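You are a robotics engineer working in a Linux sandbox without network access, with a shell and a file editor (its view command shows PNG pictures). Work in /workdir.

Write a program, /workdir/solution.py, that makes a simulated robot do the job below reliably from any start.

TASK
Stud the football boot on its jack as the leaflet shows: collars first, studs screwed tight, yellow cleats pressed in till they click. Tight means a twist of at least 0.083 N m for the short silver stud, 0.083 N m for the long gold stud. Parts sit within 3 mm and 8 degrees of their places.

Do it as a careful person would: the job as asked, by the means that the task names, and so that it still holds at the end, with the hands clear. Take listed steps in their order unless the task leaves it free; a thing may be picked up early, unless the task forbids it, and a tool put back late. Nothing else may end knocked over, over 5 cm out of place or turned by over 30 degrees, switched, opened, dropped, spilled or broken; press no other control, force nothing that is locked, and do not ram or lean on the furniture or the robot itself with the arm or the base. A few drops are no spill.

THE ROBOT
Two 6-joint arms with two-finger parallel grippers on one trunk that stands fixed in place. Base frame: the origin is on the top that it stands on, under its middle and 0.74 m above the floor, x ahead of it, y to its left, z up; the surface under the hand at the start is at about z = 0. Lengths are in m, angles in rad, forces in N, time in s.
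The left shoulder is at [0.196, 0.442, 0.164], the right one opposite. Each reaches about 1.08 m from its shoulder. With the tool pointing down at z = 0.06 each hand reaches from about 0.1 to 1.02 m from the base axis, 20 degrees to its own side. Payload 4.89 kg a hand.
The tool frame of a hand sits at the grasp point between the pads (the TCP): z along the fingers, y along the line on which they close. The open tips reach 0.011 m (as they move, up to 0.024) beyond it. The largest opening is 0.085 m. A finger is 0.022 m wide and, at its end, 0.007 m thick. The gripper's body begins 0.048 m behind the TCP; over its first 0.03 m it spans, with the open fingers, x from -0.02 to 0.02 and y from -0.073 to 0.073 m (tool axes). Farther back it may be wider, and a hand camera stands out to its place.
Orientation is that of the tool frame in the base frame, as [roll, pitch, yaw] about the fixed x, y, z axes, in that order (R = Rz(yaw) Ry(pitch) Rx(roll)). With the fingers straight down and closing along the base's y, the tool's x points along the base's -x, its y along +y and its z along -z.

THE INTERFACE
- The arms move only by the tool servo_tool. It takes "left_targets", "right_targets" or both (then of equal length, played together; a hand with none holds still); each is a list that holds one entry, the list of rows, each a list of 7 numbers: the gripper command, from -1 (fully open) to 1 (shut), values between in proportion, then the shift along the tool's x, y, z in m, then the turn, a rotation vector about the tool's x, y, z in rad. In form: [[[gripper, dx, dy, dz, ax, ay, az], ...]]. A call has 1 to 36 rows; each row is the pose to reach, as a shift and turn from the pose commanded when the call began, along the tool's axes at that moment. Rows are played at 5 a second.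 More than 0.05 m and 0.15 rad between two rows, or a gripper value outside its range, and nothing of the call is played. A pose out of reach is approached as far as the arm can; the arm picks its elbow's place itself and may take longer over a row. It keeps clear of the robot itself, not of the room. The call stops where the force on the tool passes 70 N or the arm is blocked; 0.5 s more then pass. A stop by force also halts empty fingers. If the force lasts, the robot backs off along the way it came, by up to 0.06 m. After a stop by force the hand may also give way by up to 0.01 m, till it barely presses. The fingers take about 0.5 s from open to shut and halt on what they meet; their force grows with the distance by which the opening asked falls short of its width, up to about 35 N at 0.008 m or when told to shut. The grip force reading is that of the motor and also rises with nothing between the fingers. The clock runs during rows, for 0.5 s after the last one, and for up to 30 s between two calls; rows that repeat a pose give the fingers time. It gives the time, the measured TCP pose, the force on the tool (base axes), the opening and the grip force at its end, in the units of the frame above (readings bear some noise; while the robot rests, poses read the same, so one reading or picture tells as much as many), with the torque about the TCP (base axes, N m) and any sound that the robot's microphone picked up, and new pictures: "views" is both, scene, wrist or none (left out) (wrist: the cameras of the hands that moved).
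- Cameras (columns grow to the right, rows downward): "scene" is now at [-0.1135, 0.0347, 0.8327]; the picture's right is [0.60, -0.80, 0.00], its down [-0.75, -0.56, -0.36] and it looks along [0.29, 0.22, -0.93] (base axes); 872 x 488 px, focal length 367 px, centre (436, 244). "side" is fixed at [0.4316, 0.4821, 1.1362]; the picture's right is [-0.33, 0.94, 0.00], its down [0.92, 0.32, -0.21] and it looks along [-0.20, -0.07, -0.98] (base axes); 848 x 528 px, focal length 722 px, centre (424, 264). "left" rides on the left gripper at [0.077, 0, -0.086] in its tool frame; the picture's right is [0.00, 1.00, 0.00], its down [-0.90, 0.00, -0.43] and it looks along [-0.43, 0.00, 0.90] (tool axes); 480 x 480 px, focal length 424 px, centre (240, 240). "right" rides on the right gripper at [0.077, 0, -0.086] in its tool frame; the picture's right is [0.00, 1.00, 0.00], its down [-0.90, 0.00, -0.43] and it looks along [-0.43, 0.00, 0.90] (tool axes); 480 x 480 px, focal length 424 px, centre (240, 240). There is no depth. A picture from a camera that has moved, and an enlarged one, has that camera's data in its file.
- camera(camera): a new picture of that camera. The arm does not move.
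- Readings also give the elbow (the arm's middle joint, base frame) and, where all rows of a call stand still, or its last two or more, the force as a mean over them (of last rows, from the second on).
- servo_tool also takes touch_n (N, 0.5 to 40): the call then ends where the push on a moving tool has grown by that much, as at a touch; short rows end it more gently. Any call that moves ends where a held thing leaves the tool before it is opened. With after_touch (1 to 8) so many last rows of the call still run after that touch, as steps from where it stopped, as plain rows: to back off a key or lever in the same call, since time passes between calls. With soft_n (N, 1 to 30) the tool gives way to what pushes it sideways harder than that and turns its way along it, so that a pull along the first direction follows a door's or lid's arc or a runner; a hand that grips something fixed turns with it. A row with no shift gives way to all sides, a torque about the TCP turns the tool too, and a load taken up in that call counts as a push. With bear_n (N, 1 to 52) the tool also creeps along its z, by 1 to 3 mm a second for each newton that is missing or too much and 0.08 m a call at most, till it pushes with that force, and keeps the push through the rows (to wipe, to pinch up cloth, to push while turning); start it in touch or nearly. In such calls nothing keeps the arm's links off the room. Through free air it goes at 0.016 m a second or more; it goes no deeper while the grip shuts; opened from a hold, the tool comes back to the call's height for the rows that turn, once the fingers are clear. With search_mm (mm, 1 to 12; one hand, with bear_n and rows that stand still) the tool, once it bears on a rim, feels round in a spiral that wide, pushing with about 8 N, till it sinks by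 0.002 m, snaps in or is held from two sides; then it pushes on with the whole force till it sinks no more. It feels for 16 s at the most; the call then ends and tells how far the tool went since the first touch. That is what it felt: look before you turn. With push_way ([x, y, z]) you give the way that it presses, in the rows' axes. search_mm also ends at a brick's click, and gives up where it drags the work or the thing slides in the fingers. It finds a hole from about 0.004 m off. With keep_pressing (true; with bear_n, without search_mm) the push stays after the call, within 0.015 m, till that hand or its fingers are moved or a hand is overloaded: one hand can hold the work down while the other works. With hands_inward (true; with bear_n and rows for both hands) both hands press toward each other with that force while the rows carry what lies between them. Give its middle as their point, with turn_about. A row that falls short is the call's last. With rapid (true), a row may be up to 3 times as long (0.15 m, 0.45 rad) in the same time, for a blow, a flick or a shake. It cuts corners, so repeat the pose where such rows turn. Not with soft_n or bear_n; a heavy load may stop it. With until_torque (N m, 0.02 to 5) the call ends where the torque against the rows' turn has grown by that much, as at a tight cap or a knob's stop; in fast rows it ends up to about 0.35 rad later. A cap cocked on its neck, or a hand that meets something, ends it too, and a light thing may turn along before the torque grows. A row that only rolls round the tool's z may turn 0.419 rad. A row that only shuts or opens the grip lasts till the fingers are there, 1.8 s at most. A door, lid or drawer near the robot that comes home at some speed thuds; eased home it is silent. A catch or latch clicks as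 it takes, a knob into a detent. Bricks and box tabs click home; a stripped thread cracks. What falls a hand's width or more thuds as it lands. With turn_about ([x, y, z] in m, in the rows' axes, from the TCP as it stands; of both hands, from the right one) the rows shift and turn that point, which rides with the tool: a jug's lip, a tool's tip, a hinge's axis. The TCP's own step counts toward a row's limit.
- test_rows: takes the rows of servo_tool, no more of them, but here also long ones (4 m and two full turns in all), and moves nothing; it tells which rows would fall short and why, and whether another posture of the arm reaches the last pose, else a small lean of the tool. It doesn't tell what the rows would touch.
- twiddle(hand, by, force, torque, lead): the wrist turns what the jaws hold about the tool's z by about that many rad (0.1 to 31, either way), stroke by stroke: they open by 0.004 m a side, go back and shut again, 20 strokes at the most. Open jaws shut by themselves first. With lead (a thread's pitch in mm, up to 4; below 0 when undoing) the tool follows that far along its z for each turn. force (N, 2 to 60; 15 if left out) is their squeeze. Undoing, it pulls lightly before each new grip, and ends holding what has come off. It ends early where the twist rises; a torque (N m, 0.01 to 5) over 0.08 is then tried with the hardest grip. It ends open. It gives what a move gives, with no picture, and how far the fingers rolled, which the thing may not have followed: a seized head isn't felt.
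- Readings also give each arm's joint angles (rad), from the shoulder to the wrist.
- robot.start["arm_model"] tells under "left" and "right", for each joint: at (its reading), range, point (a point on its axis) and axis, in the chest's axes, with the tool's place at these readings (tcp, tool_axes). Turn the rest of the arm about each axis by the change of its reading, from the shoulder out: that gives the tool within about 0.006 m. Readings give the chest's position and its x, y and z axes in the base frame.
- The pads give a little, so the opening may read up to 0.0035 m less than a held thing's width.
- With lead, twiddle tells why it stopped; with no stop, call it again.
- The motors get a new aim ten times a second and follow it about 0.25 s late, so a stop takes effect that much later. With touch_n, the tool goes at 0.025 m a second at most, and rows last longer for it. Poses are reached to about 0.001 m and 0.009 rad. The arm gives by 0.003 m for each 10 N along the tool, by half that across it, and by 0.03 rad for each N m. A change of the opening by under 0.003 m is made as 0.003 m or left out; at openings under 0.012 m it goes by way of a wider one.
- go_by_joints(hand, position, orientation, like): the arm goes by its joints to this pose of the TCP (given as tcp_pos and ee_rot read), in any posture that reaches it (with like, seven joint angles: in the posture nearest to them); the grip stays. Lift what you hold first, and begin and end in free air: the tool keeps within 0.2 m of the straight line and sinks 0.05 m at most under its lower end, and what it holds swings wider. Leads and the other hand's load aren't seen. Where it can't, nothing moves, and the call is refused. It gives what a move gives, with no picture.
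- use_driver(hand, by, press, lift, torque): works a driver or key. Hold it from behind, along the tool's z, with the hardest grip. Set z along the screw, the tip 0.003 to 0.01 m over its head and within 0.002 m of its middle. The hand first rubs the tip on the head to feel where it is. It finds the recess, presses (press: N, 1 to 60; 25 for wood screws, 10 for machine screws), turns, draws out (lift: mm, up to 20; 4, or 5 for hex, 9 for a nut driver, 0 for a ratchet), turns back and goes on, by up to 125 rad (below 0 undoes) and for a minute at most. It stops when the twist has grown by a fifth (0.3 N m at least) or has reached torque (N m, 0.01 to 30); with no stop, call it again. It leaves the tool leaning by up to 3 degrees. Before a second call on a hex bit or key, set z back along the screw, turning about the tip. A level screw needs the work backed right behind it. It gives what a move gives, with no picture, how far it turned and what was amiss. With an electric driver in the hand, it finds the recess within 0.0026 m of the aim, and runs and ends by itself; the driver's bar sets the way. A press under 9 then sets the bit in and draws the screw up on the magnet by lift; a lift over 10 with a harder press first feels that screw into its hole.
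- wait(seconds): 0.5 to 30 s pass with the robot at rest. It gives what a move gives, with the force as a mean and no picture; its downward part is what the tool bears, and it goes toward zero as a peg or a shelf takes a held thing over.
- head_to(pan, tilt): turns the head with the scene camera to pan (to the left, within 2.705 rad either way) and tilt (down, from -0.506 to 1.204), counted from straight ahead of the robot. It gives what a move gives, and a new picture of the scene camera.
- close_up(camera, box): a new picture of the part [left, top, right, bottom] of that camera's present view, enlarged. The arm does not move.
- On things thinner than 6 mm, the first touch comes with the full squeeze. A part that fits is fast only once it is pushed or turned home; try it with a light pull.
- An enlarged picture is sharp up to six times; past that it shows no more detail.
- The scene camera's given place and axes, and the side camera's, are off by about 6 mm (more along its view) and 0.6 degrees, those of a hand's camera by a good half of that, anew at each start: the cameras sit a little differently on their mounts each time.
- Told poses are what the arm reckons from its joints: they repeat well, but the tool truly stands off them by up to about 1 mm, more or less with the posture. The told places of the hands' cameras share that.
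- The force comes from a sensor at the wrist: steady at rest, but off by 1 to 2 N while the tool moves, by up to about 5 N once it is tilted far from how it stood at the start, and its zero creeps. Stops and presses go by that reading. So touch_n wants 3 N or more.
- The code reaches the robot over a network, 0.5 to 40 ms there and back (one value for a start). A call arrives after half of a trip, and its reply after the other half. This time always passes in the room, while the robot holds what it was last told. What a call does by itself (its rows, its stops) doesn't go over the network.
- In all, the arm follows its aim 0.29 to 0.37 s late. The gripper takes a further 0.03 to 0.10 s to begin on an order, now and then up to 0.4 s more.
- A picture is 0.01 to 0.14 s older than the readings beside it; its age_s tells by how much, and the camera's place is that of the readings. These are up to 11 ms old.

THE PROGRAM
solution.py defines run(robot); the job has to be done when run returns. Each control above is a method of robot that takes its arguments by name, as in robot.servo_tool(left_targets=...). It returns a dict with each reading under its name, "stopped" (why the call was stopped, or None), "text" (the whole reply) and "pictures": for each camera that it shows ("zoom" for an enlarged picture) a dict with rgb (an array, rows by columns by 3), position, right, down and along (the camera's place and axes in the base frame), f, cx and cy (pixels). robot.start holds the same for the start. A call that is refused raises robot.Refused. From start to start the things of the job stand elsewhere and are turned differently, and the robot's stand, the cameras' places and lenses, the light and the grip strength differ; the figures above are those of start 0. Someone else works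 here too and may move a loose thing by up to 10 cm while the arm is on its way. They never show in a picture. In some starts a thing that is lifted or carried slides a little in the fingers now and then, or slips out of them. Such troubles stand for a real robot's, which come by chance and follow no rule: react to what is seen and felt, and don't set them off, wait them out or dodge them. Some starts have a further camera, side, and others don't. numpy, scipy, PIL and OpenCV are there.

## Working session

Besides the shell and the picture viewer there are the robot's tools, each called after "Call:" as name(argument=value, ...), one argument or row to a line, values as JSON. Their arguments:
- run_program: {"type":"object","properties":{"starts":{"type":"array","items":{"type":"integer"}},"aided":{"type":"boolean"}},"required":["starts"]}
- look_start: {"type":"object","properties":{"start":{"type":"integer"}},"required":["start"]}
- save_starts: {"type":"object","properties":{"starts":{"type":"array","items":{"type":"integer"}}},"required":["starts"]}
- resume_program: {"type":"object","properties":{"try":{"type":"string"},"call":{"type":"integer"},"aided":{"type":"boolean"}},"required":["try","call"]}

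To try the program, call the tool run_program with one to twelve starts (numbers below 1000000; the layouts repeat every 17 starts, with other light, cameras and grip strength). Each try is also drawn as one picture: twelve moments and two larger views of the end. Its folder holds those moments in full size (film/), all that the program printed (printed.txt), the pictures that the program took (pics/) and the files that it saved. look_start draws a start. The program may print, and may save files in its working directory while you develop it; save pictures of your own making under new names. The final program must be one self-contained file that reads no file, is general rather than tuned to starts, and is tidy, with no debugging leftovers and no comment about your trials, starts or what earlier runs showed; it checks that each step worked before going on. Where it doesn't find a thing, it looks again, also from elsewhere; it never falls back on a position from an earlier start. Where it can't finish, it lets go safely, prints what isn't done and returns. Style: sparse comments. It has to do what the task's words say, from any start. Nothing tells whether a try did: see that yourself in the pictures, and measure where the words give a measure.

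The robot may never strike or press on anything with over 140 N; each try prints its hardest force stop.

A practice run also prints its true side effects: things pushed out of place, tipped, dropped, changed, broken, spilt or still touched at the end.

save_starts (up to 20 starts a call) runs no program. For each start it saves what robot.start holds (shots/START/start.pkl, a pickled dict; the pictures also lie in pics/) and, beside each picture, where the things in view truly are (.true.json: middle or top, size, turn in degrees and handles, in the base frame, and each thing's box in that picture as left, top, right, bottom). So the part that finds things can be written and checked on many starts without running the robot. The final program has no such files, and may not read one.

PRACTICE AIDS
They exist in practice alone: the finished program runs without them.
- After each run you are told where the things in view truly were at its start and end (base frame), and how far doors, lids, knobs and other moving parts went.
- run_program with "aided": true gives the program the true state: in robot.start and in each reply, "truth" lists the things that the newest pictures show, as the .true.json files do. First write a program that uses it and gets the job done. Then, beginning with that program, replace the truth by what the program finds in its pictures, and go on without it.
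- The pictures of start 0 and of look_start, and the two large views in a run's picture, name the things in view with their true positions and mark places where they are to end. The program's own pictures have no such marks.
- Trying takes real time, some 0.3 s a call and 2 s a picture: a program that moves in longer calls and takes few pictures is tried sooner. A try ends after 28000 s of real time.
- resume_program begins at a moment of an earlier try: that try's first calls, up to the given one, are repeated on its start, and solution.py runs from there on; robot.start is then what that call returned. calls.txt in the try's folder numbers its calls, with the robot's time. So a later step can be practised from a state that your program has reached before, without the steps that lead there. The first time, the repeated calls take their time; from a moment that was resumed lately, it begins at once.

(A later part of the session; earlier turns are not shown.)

```bash
cd /workdir; for s in 7 10; do echo "== $s"; grep -E "TROUBLE|---" runs/021_start$s/notes.txt | cut -c1-140 | awk '{k=$0; sub(/^[0-9]+ /,"",k); if(c[k]++<2) print}' | tail -n 22; done; for s in 0 4; do echo "== $s"; grep -E "TROUBLE" runs/021_start$s/notes.txt | cut -c1-140; done
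```

```text
== 7
107 --- long gold stud [123.6,-153.8,6.4] direct 0
123 --- short silver stud [422.7,-422.8,6.5] direct 0
139 --- short silver stud [214.2,13.5,6.5] relay 0
153 --- short silver stud [363.7,-218.,22.5] direct 0
168 --- short silver stud [210.6,-115.3,6.5] relay 0
182 --- short silver stud [494.2,-302.8,6.5] direct 0
192 TROUBLE stopped in row 4 (right hand): the held thing left the tool; the commanded pose is now the
490 --- yellow cleat [300.8,-113.1,4.2] relay 0
505 --- yellow cleat [407.2,-175.9,20.2] direct 0
520 --- yellow cleat [466.5,-203.3,4.3] relay 0
534 --- yellow cleat [407.4,-304.3,20.3] direct 0
551 --- long gold stud [546.1,-271.3,6.4] relay 0
566 --- long gold stud [407.9,-304.2,22.4] direct 0
581 --- short silver stud [187.1,-343.3,6.5] relay 0
582 TROUBLE the arm fell short
582 --- short silver stud [187.1,-343.3,6.5] relay 0
583 TROUBLE the arm fell short
== 10
106 --- short silver stud [280.4,258.1,6.5] relay 0
122 --- short silver stud [415.1,-4.3,22.5] direct 0
138 --- yellow cleat [577.,101.6,4.4] relay 0
153 --- yellow cleat [372.1,81.1,20.3] direct 0
170 --- yellow cleat [328.9,38.8,20.3] direct 0
172 TROUBLE a yellow cleat is out of reach
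172 --- long gold stud [596.3,3.4,6.4] relay 0
188 --- long gold stud [193.4,-4.8,6.5] direct 0
203 --- long gold stud [385.7,-71.,6.5] relay 0
218 --- long gold stud [328.5,-4.7,22.5] direct 0
234 --- short silver stud [468.3,-63.6,6.5] relay 0
248 --- short silver stud [193.7,-90.2,6.5] direct 0
263 --- short silver stud [272.2,408.4,6.5] relay 0
279 --- short silver stud [457.9,-4.7,22.5] direct 0
301 --- short silver stud [632.1,55.7,6.5] relay 0
315 --- short silver stud [457.5,124.8,22.5] direct 0
331 --- yellow cleat [329.2,39.1,20.1] relay 0
331 TROUBLE a yellow cleat is out of reach
331 --- yellow cleat [329.2,39.1,20.1] relay 0
== 0
195 TROUBLE a yellow cleat is not where it should be
334 TROUBLE stopped in row 2 (right hand): the arm was blocked; the commanded pose is now the measured
524 TROUBLE the arm fell short
525 TROUBLE the arm fell short
531 TROUBLE the arm fell short
741 TROUBLE the arm fell short
983 TROUBLE the arm fell short
1125 TROUBLE a stud does not take
1190 TROUBLE the arm fell short
1224 TROUBLE the arm fell short
== 4
107 TROUBLE stopped in row 12 (right hand): the held thing left the tool; the commanded pose is now th
211 TROUBLE the arm fell short
219 TROUBLE the arm fell short
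465 TROUBLE the arm fell short
500 TROUBLE the fingers shut on nothing
502 TROUBLE a red collar is not where it should be
540 TROUBLE the arm fell short
740 TROUBLE the arm fell short
```

```bash
cd /workdir && grep -v STATE runs/021_start4/notes.txt | awk '/=== fit/{n++} n==1||n==7' | cut -c1-170 | grep -v clasp
```

```text
519 === fit short silver stud
522 recheck short s 0.81 [0.1,-0.2,0.] 1.20
526 pick left cost 3.16 tilt -0.93 w 12.99 12.80 [0.2,0.5,0.4]
529 hold 0.80 [-0.2,-0.1,-0.1] [0.3,1.2,0.8] 12.80
529 seat 0.84 [0.9,-1.3,0.7]
529 rolls -165.00 155.00 240.00
531 down8 z [-0.3,-0.2,7.6] F [-0.1,-0.2,-0.4] T -10.00 w 12.80 None
532 down7 z [-0.2,-0.,6.9] F [-0.2,0.1,0.5] T 0.00 w 12.80 None
533 down6 z [-0.2,-0.,6.9] F [-0.4,0.3,2.7] T 0.00 w 12.80 None
534 down5 z [-0.1,-0.1,6.9] F [-0.8,0.6,5.2] T 0.00 w 12.80 None
535 down4 z [0.,-0.2,6.8] F [-2.,1.7,12.4] T 0.00 w 12.80 None
536 back z [0.7,-0.6,6.8] F [0.9,0.4,11.7] T -20.00 w 12.80 None
538 first z [0.5,-0.2,6.8] F [1.2,-1.1,11.5] T -10.00 w 12.80 None
539 pull z [0.3,-0.3,6.8] F [0.,0.,2.9] T -10.00 w 12.80 None
540 TROUBLE the arm fell short
542 hold 0.74 [0.1,0.1,0.] [-0.6,0.4,-0.2] 12.80
542 seat 0.96 [-0.,-0.4,0.1]
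544 probe [0.,0.,0.] [-0.1,0.1,0.2] [-0.6,0.4,0.6]
545 put lift 0.74 [-0.7,0.3,-0.3] [0.1,-0.2,0.1] tilt -2.49 [335.6,-140.7,16.1]
548 recheck short s 0.81 [-0.7,0.6,0.] 1.04
954 === fit long gold stud
956 recheck long go 0.84 [-0.1,-0.3,0.] 1.03
960 pick left cost 2.62 tilt -0.88 w 12.99 12.80 [-1.3,-0.1,0.1]
963 hold 0.78 [0.2,-0.,0.2] [0.1,1.3,0.5] 12.80
963 seat 0.77 [0.2,-0.3,-0.1]
963 rolls -315.00 5.00 240.00
965 down8 z [-0.7,0.1,8.5] F [0.1,0.2,-0.3] T 10.00 w 12.80 None
966 down7 z [-1.,0.1,7.5] F [0.6,0.3,0.] T 10.00 w 12.80 None
967 down6 z [-0.8,-0.,7.2] F [1.6,-0.1,1.9] T 0.00 w 12.80 None
968 down5 z [0.3,0.1,5.1] F [3.3,0.7,-0.1] T 0.00 w 12.80 None
969 down4 z [0.3,0.1,5.1] F [3.8,1.,2.4] T 0.00 w 12.80 None
970 down3 z [0.2,0.1,5.] F [3.1,1.2,4.9] T 10.00 w 12.80 None
971 down2 z [0.1,0.2,4.9] F [0.3,2.3,13.8] T 20.00 w 12.80 None
973 back z [-0.7,0.6,-1.1] F [4.1,1.3,-2.7] T -210.00 w 14.00 None
975 first z [-0.5,-0.4,-1.6] F [2.4,-3.2,-5.7] T -20.00 w 12.80 None
976 pull z [-0.5,-0.5,-1.6] F [4.7,-4.2,-13.9] T -20.00 w 12.80 None
984 stroke0 z [-0.6,-0.6,0.8] F [2.8,-2.8,-0.2] T 20.00 w 12.80 None
991 stroke1 z [-0.7,-0.7,4.8] F [4.9,-2.2,-0.4] T -10.00 w 12.80 None
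998 stroke2 z [-0.6,-0.6,4.3] F [4.5,-2.5,-0.4] T 10.00 w 12.80 None
1005 stroke3 z [-0.7,-0.8,3.6] F [3.9,-1.7,-0.5] T 10.00 w 12.80 None
1011 stroke4 z [0.1,0.6,3.7] F [0.5,0.2,0.2] T -10.00 w 12.80 stopped in row 7 (left hand): the torque
1012 tight z [0.1,0.5,3.6] F [0.,0.,-0.7] T 10.00 w 12.80 None
1013 tight z [0.2,0.4,3.6] F [0.2,0.3,-0.4] T 0.00 w 12.80 None
1014 tight z [0.2,0.4,3.6] F [-0.1,-0.4,-0.2] T -10.00 w 12.80 None
1015 tight z [0.2,0.3,3.6] F [0.,0.,0.1] T 0.00 w 12.80 None
1016 tight z [0.2,0.2,3.6] F [0.2,-0.4,-0.5] T 20.00 w 12.80 None
1017 tight z [0.2,0.1,3.6] F [0.4,-0.1,-0.2] T -10.00 w 12.80 None
1018 tight z [0.2,0.1,3.6] F [0.,-2.8,-0.1] T 10.00 w 12.80 None
1019 tight z [0.2,0.1,3.5] F [0.3,-2.6,0.1] T 20.00 w 12.80 None
1020 open z [-0.,0.8,3.5] F [0.1,1.1,0.] T 0.00 w 21.60 None
1022 recheck long go 0.83 [1.5,-0.5,0.] 12.90
```

```bash
cd /workdir && ls lib && wc -l lib/*.py && cat mk.py && cat lib/a_geom.py lib/b_view.py lib/c_parts.py
```

```text
a_geom.py
b_view.py
c_parts.py
d_space.py
e_fixtures.py
f_hand.py
g_survey.py
h_bench.py
i_plans.py
j_moves.py
k_carry.py
l_job.py
x_boot.py
x_dev.py
x_hand0.py
x_mast.py
x_s2.py
x_s3.py
x_survey.py
x_t1.py
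  124 lib/a_geom.py
  248 lib/b_view.py
   75 lib/c_parts.py
  187 lib/d_space.py
   47 lib/e_fixtures.py
  136 lib/f_hand.py
  140 lib/g_survey.py
  103 lib/h_bench.py
   77 lib/i_plans.py
  135 lib/j_moves.py
  195 lib/k_carry.py
  152 lib/l_job.py
   34 lib/x_boot.py
   53 lib/x_dev.py
   54 lib/x_hand0.py
   46 lib/x_mast.py
   28 lib/x_s2.py
   96 lib/x_s3.py
   27 lib/x_survey.py
   16 lib/x_t1.py
 1973 total
import sys,glob,types
def lib(*names):
    src=''.join(open(f).read() for f in sorted(glob.glob('/workdir/lib/[a-w]_*.py')) if not names or f.split('/')[-1][0] in names)
    return src
if __name__=='__main__':
    src=lib()+''.join(open('/workdir/lib/'+f).read() for f in sys.argv[1:])
    open('/workdir/solution.py','w').write(src); compile(src,'s','exec'); print(len(src.split('\n')),'lines')
"""Studs a football boot: collars, studs screwed tight, cleats pressed in."""
import itertools
from collections import namedtuple

import cv2
import numpy as np
from scipy import fft, ndimage
from scipy.spatial import ConvexHull, cKDTree
from scipy.spatial.transform import Rotation

MM = 0.001
DEG = np.pi / 180
X, Y, Z = np.eye(3)
norm = np.linalg.norm


class Trouble(Exception):
    pass


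# ---------------------------------------------------------------- geometry

def turn(vector):
    return Rotation.from_rotvec(np.array(vector, float)).as_matrix()


def turn_of(R):
    return Rotation.from_matrix(R).as_rotvec()


def unit(v):
    return v / norm(v, axis=-1, keepdims=True)


def pose(p=(0, 0, 0), R=np.eye(3)):
    T = np.eye(4)
    T[:3, :3], T[:3, 3] = R, p
    return T


def inverse(T):
    return pose(-T[:3, :3].T @ T[:3, 3], T[:3, :3].T)


def apply(T, points):
    return points @ T[:3, :3].T + T[:3, 3]


def shifted(T, v):
    return pose(T[:3, 3] + v, T[:3, :3])


def between(A, B, t):
    w = turn_of(A[:3, :3].T @ B[:3, :3])
    return pose(A[:3, 3] + t * (B[:3, 3] - A[:3, 3]), A[:3, :3] @ turn(t * w))


def gap(A, B):
    """Distance and angle between two poses."""
    cosine = ((A * B)[..., :3, :3].sum((-2, -1)) - 1) / 2
    return norm((A - B)[..., :3, 3], axis=-1), np.arccos(np.clip(cosine, -1, 1))


def down(yaw=0.0, tilt=0.0):
    """Tool pointing down; a positive tilt raises the side with the camera."""
    return turn(yaw * Z) @ np.diag([-1.0, 1, -1]) @ turn(tilt * Y)


# -------------------------------------------------------------- kinematics

SHOULDER = np.array([0.06, -0.42, 0.164])
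UPPER, FORE, SIDE, WRIST, TOOL = 0.425, 0.392, 0.134, 0.1, 0.242
JOINT_LOW = np.array([-2.9, -1.6, 0.25, -1.1, 0.35, -3.0])
JOINT_HIGH = np.array([2.9, 1.9, 2.77, 4.7, 2.8, 3.0])
MIRROR = {'right': np.ones(4), 'left': np.array([1.0, -1, 1, 1])}


def mirrored(name, T):
    return T * np.outer(MIRROR[name], MIRROR[name])


def forward(name, q):
    """Tool poses and the chain of joint centres for joint angles (n, 6)."""
    a0, a1, a2, a3, a4, a5 = q.T[:, :, None]
    out = np.cos(a0) * X + np.sin(a0) * Y
    side = np.cross(Z, out)

    def along(a):
        return np.sin(a) * out + np.cos(a) * Z

    elbow = SHOULDER + UPPER * along(a1)
    first = elbow + FORE * along(a1 + a2)
    v = along(a1 + a2 - a3 + np.pi / 2)
    second = first + SIDE * side
    third = second + WRIST * v
    z = np.sin(a4) * along(a1 + a2 - a3 + np.pi) + np.cos(a4) * side
    x = -v * np.cos(a5) - np.cross(z, v) * np.sin(a5)
    T = np.tile(np.eye(4), (len(q), 1, 1))
    T[:, :3] = np.stack([x, np.cross(z, x), z, third + TOOL * z], 2)
    chain = [SHOULDER + 0.136 * side, elbow + 0.136 * side, elbow, first, second, third, third + 0.1 * z]
    return mirrored(name, T), np.stack(chain, 1) * MIRROR[name][:3]


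def joints(name, T):
    """Joint angles for tool poses (n, 4, 4), elbow up; NaN where out of reach."""
    T = mirrored(name, np.asarray(T))
    x, z = T[:, :3, 0], T[:, :3, 2]
    third = T[:, :3, 3] - TOOL * z - SHOULDER
    with np.errstate(invalid='ignore'):
        a0 = np.arctan2(third[:, 1], third[:, 0]) - np.arcsin(SIDE / norm(third[:, :2], axis=1))
        out = np.cos(a0)[:, None] * X + np.sin(a0)[:, None] * Y
        a4 = np.arccos((z * np.cross(Z, out)).sum(1))
        pitch = np.arctan2((z * out).sum(1), z[:, 2]) % (2 * np.pi) - np.pi / 2
        v = np.sin(pitch)[:, None] * out + np.cos(pitch)[:, None] * Z
        s, t = ((third - WRIST * v) * out).sum(1), (third - WRIST * v)[:, 2]
        a2 = np.arccos((s * s + t * t - UPPER ** 2 - FORE ** 2) / (2 * UPPER * FORE))
    a1 = np.arctan2(s, t) - np.arctan2(FORE * np.sin(a2), UPPER + FORE * np.cos(a2))
    a5 = np.arctan2(-(x * np.cross(z, v)).sum(1), -(x * v).sum(1))
    return np.stack([a0, a1, a2, a1 + a2 - pitch + np.pi / 2, a4, a5], 1)


def joint_room(q):
    """Distance to the nearest joint limit; negative where out of reach."""
    return np.nan_to_num(np.minimum(q - JOINT_LOW, JOINT_HIGH - q).min(1), nan=-1.0)


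# ---------------------------------------------------------------- pictures

class View:
    """A picture, the pose of its camera (x right, y down, z along) and the blocks that hide things from it."""

    def __init__(self, rgb, T, f, centre, screens=()):
        self.rgb, self.T, self.f, self.centre, self.screens = rgb, T, f, np.array(centre, float), list(screens)
        self.eye = T[:3, 3]
        self._slopes = None

    def depth(self, points):
        return (points - self.eye) @ self.T[:3, 2]

    def project(self, points):
        local = (points - self.eye) @ self.T[:3, :3]
        return self.centre + self.f * local[..., :2] / np.maximum(local[..., 2:], MM)

    def ray(self, uv):
        flat = (np.asarray(uv, float) - self.centre) / self.f
        return flat @ self.T[:3, :2].T + self.T[:3, 2]

    def on_level(self, uv, z):
        ray = self.ray(uv)
        return self.eye + ray * (z - self.eye[2]) / ray[..., 2:]

    def sees(self, points, border=2, screens=()):
        uv = self.project(points)
        seen = ((uv >= border) & (uv < np.array(self.rgb.shape[1::-1]) - 1 - border)).all(-1)
        for block in (*self.screens, *screens):
            if seen.any():
                seen[seen] = ~block.hides(points[seen], self.eye)
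        return seen

    def colours(self, points):
        return sample(self.rgb, self.project(points)).astype(float)

    def around(self, point, radius, pixel):
        """The part of the picture round a point, rescaled to so many metres a pixel there."""
        f = self.depth(point) / pixel
        k, half = f / self.f, int(radius / pixel)
        shift = half - k * self.project(point)
        rgb = cv2.GaussianBlur(self.rgb, (0, 0), 0.4 / k) if k < 0.9 else self.rgb
        rgb = cv2.warpAffine(rgb, np.c_[k * np.eye(2), shift], (2 * half, 2 * half),
                             flags=cv2.INTER_CUBIC, borderMode=cv2.BORDER_REPLICATE)
        return View(rgb, self.T, f, k * self.centre + shift, self.screens)

    def slopes(self):
        if self._slopes is None:
            self._slopes = gradients(self.rgb)
        return self._slopes


def tones(rgb, blur=1.0):
    """Log brightness, redness and yellowness."""
    mix = np.float32([[0.3, 0.5, 0.2], [0.7, -0.7, 0], [0.3, 0.3, -0.6]])
    return np.log(cv2.GaussianBlur(rgb.astype(np.float32), (0, 0), blur) + 20) @ mix.T


def gradients(rgb):
    image = tones(rgb)
    return [cv2.Sobel(image, -1, *d, scale=1 / 8) for d in ((1, 0), (0, 1))]


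def sample(image, uv):
    uv = np.asarray(uv, np.float32)
    grid = uv.reshape(-1, uv.shape[-2] if uv.ndim > 2 else 1, 2)
    values = cv2.remap(image, grid, None, cv2.INTER_LINEAR, borderMode=cv2.BORDER_REPLICATE)
    return values.reshape(uv.shape[:-1] + image.shape[2:])


def edge_strength(across, along, signed):
    """0 to 1: how clearly the gradients show an edge that runs the expected way."""
    a, b = (across ** 2).sum(-1), (along ** 2).sum(-1)
    size = np.sqrt(a) * (a / (a + 3 * b + 1e-9))
    if signed:
        size = size * (across[..., 0] > 0)
    return size / (size + 0.015)


# ------------------------------------------------------------------ shapes

def ring(radius, z, n=24):
    a = np.arange(n) * 2 * np.pi / n
    return np.c_[radius * np.cos(a), radius * np.sin(a), np.full(n, z)]


def oblong(length, width, z):
    return np.array([(i * length / 2, j * width / 2, z) for i, j in ((1, 1), (-1, 1), (-1, -1), (1, -1))])


def dots(a, b, step):
    n = max(1, round(norm(b - a) / step))
    return [np.r_[a + (b - a) * (i + 0.5) / n, unit(b - a)] for i in range(n)]


class Outline:
    """Lines (corners in mm) seen from above; a signed one is darker on its left."""

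    def __init__(self, lines, step=0.7, signed=True, closed=True):
        rows = np.array([d for line in lines for a, b in zip(line, [*line[1:], *line[:closed]])
                         for d in dots(np.array(a, float), np.array(b, float), step)])
        self.points, self.tangents, self.signed = rows[:, :3] * MM, rows[:, 3:], signed

    def edges(self, eye):
        return self.points, self.tangents


class Solid:
    """A union of convex pieces (corners in mm), with further rims drawn on its faces."""
    signed = False

    def __init__(self, pieces, rims=(), step=0.7):
        hulls = [ConvexHull(np.vstack(piece)) for piece in pieces]
        self.planes = [np.unique(h.equations.round(5), axis=0) * [1, 1, 1, MM] for h in hulls]
        self.corners = np.vstack([h.points[h.vertices] for h in hulls]) * MM
        rows = []
        for hull in hulls:
            for i, j in zip(np.repeat(range(hull.nsimplex), 3), hull.neighbors.ravel()):
                n, m = hull.equations[[i, j], :3]
                if i < j and n @ m < 0.9999:
                    a, b = hull.points[np.intersect1d(*hull.simplices[[i, j]])]
                    rows += [np.r_[d, n, m, n @ m < 0.92] for d in dots(a, b, step)]
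        for rim, n in rims:
            rows += [np.r_[d, n, n, 1] for a, b in zip(rim, np.roll(rim, 1, 0)) for d in dots(a, b, step)]
        rows = np.array(rows)
        self.points, self.tangents = rows[:, :3] * MM, rows[:, 3:6]
        self.normals, self.sharp = rows[:, 6:12].reshape(-1, 2, 3), rows[:, 12] > 0

    def hides(self, points, eye):
        hidden = np.zeros(len(points), bool)
        for planes in self.planes:
            start = points @ planes[:, :3].T + planes[:, 3] + 0.05 * MM
            rate = (eye - points) @ planes[:, :3].T + 1e-12
            t = -start / rate
            hidden |= np.where(rate < 0, t, 0).max(1).clip(0) < np.where(rate > 0, t, 1).min(1)
        return hidden

    def edges(self, eye):
        facing = (np.einsum('nkc,nc->nk', self.normals, eye - self.points) > 0).sum(1)
        chosen = np.flatnonzero((facing == 1) | (facing == 2) & self.sharp)
        chosen = chosen[~self.hides(self.points[chosen], eye)]
        return self.points[chosen], self.tangents[chosen]


def drawn(shape, T, view):
    """The shape's visible edge points: in space, in the picture, their normals there and weights."""
    points, tangents = shape.edges(apply(inverse(T), view.eye))
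    points, tangents = apply(T, points), tangents @ T[:3, :3].T
    uv = view.project(points)
    run = view.project(points + MM * tangents) - uv
    seen = view.sees(points)
    normal = unit(run[seen] + 1e-9) @ np.array([[0, 1], [-1, 0]])
    return points[seen], uv[seen], normal, norm(run[seen], axis=1) * view.depth(points[seen]) / view.f / MM


def profile(view, uv, normal, offsets, signed):
    spots = uv[:, None] + offsets[:, None] * normal[:, None]
    du, dv = (sample(s, spots) for s in view.slopes())
    nu, nv = normal.T[:, :, None, None]
    return edge_strength(du * nu + dv * nv, dv * nu - du * nv, signed)


def match(shape, T, view):
    """0 to 1: how much of the shape's outline the picture shows at this pose."""
    _, uv, normal, weight = drawn(shape, T, view)
    if len(uv) < 8:
        return 0.0
    return np.average(profile(view, uv, normal, np.array([-0.5, 0.5]), shape.signed).max(1), weights=weight)


def evidence(shape, T, view):
    """Like match, but counts for more the longer the outline that it explains."""
    return (match(shape, T, view) - 0.4) * drawn(shape, T, view)[3].sum()


def refine(sights, T, spread, axes=np.eye(3), reaches=(4, 3, 2, 2)):
    """Moves a pose till the edges of each (shape, view) lie on those in the picture.

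    spread: how far the pose may be off, along and about the given axes."""
    spread, moved = np.maximum(spread, 1e-9), np.zeros(6)
    for reach in reaches:
        offsets, rows = np.arange(-reach, reach + 0.1, 0.5), []
        for shape, view in sights:
            points, uv, normal, weight = drawn(shape, T, view)
            if len(uv) < 4:
                continue
            strength = profile(view, uv, normal, offsets, shape.signed)
            k = (strength * (1 - 0.25 * (offsets / reach) ** 2))[:, 1:-1].argmax(1) + 1
            raw = strength / (1 - strength)
            low, peak, high = (raw[np.arange(len(k)), k + d] for d in (-1, 0, 1))
            found = offsets[k] + np.clip(0.25 * (high - low) / np.maximum(2 * peak - low - high, 1e-6), -0.5, 0.5)
            pull = np.c_[normal, -(normal * (uv - view.centre)).sum(1) / view.f] @ view.T[:3, :3].T @ axes
            pull *= view.f / view.depth(points)[:, None]
            rows.append(np.c_[pull, np.cross((points - T[:3, 3]) @ axes, pull), found,
                              weight * (peak / (1 + peak)) ** 2])
        if not rows:
            break
        rows = np.vstack(rows)
        J, found, step = rows[:, :6] * spread, rows[:, 6], np.zeros(6)
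        for _ in range(4):
            weight = rows[:, 7] / (1 + ((found - J @ step) / (0.3 * reach)) ** 2)
            step = np.linalg.solve(J.T * weight @ J + np.eye(6), J.T * weight @ found - moved)
        moved += step
        step = step * spread
        T = pose(T[:3, 3] + axes @ step[:3], turn(axes @ step[3:]) @ T[:3, :3])
    return T


def search(shape, poses, view, reach, keep=3):
    """Tries each pose at all shifts of up to reach pixels; gives the best as (score, pose, pixel shift)."""
    du, dv = view.slopes()
    ways = 24 if shape.signed else 12
    maps = []
    for a in np.arange(ways) * np.pi / 12:
        c, s = np.float32([np.cos(a), np.sin(a)])
        strength = edge_strength(du * c + dv * s, dv * c - du * s, shape.signed)
        maps.append(np.pad(cv2.GaussianBlur(strength, (0, 0), 0.8), reach))
    windows = np.lib.stride_tricks.sliding_window_view(np.array(maps), (2 * reach + 1,) * 2, (1, 2))
    results = []
    for T in poses:
        _, uv, normal, weight = drawn(shape, T, view)
        if len(uv) < 8:
            continue
        way = np.rint(np.arctan2(normal[:, 1], normal[:, 0]) * 12 / np.pi).astype(int) % ways
        u, v = np.rint(uv).astype(int).T
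        score = np.tensordot(np.float32(weight), windows[way, v, u], 1) - 0.25 * weight.sum()
        best = np.unravel_index(score.argmax(), score.shape)
        results.append((float(score[best]), T, np.array(best[::-1]) - reach))
    return sorted(results, key=lambda r: -r[0])[:keep]


def slid(T, view, shift):
    """The pose moved on its level so that it shifts by so many pixels in the picture."""
    return pose(view.on_level(view.project(T[:3, 3]) + shift, T[2, 3]), T[:3, :3])


def locate(shape, poses, view, reach, spread):
    """The best fit within reach of any of these poses, as (match, pose)."""
    near = view.around(poses[0][:3, 3], 0.024 + reach, 0.3 * MM)
    fits = [refine([(shape, near)], slid(T, near, shift), spread, reaches=(3, 2, 6, 4, 3, 2))
            for _, T, shift in search(shape, poses, near, int(reach / (0.3 * MM)))]
    if not fits:
        return 0.0, poses[0]
    T = max(fits, key=lambda fit: evidence(shape, fit, near))
    T = refine([(shape, view.around(T[:3, 3], 0.024, 0.15 * MM))], T, np.multiply(spread, 0.5), reaches=(3, 2, 2))
    return match(shape, T, near), T


# ------------------------------------------------------------------- parts
# Each part's frame has z up as it sits on the boot, and its origin on the face it sits on.

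class Kind:
    """rests: its attitudes on a flat top; stages: the leans by which it is turned the right way up;
    jaws: the lines on which it is held true; core: the stretch of its axis for the pads to cover;
    depth: how far it reaches into or over its seat."""

    def __init__(self, name, count, shape, rests, stages, jaws, core, depth):
        self.name, self.count, self.shape, self.core, self.depth = name, count, shape, np.array(core) * MM, depth * MM
        self.stages = [turn(lean * DEG * X) for lean in stages]
        self.rests = [turn(yaw * DEG * Z) @ turn(tilt * DEG) for tilt, step in rests for yaw in range(0, 360, step)]
        self.jaws = ring(1, 0, jaws)
        self.middle = (shape.corners.min(0) + shape.corners.max(0)) / 2

    def laid(self, R, point):
        """Its pose in this attitude on a top, with its middle over the point."""
        return pose(point - R @ self.middle * [1, 1, 0] - (self.shape.corners @ R[2]).min() * Z, R)


def stud(name, count, length, core):
    shape = Solid([[ring(7.5, 0, 6), ring(7.5, length, 6)],
                   [ring(6.2, length), ring(5.4, length + 2.3), ring(1.9, length + 3.4)],
                   [ring(2.3, 0, 16), ring(2.3, -9.1, 16), ring(1.5, -10.6, 16)]])
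    return Kind(name, count, shape, [(90 * X, 8), (180 * X, 70)], [90], 12, core, 10.6)


SILVER = stud('short silver stud', 4, 8, (5.5, 7.5))
GOLD = stud('long gold stud', 2, 13, (8, 12))
CLEAT = Kind('yellow cleat', 2, Solid([[oblong(20, 8.5, 0), oblong(19.4, 7.4, 8), oblong(14, 3, 12)],
                                       [oblong(12, 3.8, 0), oblong(12, 3.8, -3.9), oblong(9.6, 2.1, -5.7)]]),
             [(90 * X, 8), (90 * Y, 10)], [], 4, (7, 8), 5.7)
COLLAR = Kind('red collar', 6, Solid([[ring(9.8, 0), ring(8.15, 7)]], rims=[(ring(5, 7), Z), (ring(5, 0), -Z)]),
              [(0 * X, 360), (180 * X, 360), (30 * X, 20), (103 * X, 12)], [30, 103], 24, (4.5, 7), 4.1)
KINDS, STUDS = (COLLAR, SILVER, GOLD, CLEAT), (SILVER, GOLD)


class Part:
    def __init__(self, kind, T, seat=None):
        self.kind, self.T, self.seat = kind, T, seat

    def middle(self):
        return apply(self.T, self.kind.middle)

    def stages(self):
        return [R for R in self.kind.stages if R[2, 2] > self.T[2, 2] + 0.3]

    def block(self):
        return Block(self.kind.shape.corners, self.T)

    def shows(self, view):
        """Whether a picture has the part's outline and colour at its pose."""
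        view, centre = view.around(self.middle(), 0.02, 0.3 * MM), apply(self.T, 4 * MM * Z)
        points = drawn(self.kind.shape, self.T, view)[0]
        points = points[apply(inverse(self.T), points)[:, 2] > -0.1 * MM]
        if len(points) < 8:
            return False
        _, red, yellow = np.median(sample(tones(view.rgb), view.project(centre + 0.75 * (points - centre))), 0)
        least, coloured = {COLLAR: (0.66, red > 0.17), CLEAT: (0.66, yellow > 0.17 and red < 0.22),
                           GOLD: (0.68, red < 0.25), SILVER: (0.53, red < 0.12 and yellow < 0.2)}[self.kind]
        return coloured and match(self.kind.shape, self.T, view) > (0.78 if self.T[2, 2] < -0.9 else least)

    def threaded(self, view):
        """Whether a picture shows ribs all along the shank, and not beside it."""
        axis = self.T[:3, 2]
        side = unit(np.cross(axis, view.eye - self.T[:3, 3]))
        along, ribs = np.arange(-9, -1.25, 0.1)[:, None] * axis + 2 * np.cross(side, axis), []
        for offset in (0, -5, 5):
            points = self.T[:3, 3] + (along + (offset + np.linspace(-1.2, 1.2, 5))[:, None, None] * side) * MM
            grey = np.log(view.colours(points).mean(-1) + 20)
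            fine = ndimage.gaussian_filter1d(grey, 1) - ndimage.gaussian_filter1d(grey, 4)
            ribs.append(abs(np.diff(fine))[:, :76].reshape(5, 4, 19).mean((0, 2)).min())
        return ribs[0] > 0.006 + 1.3 * min(ribs[1:])
```

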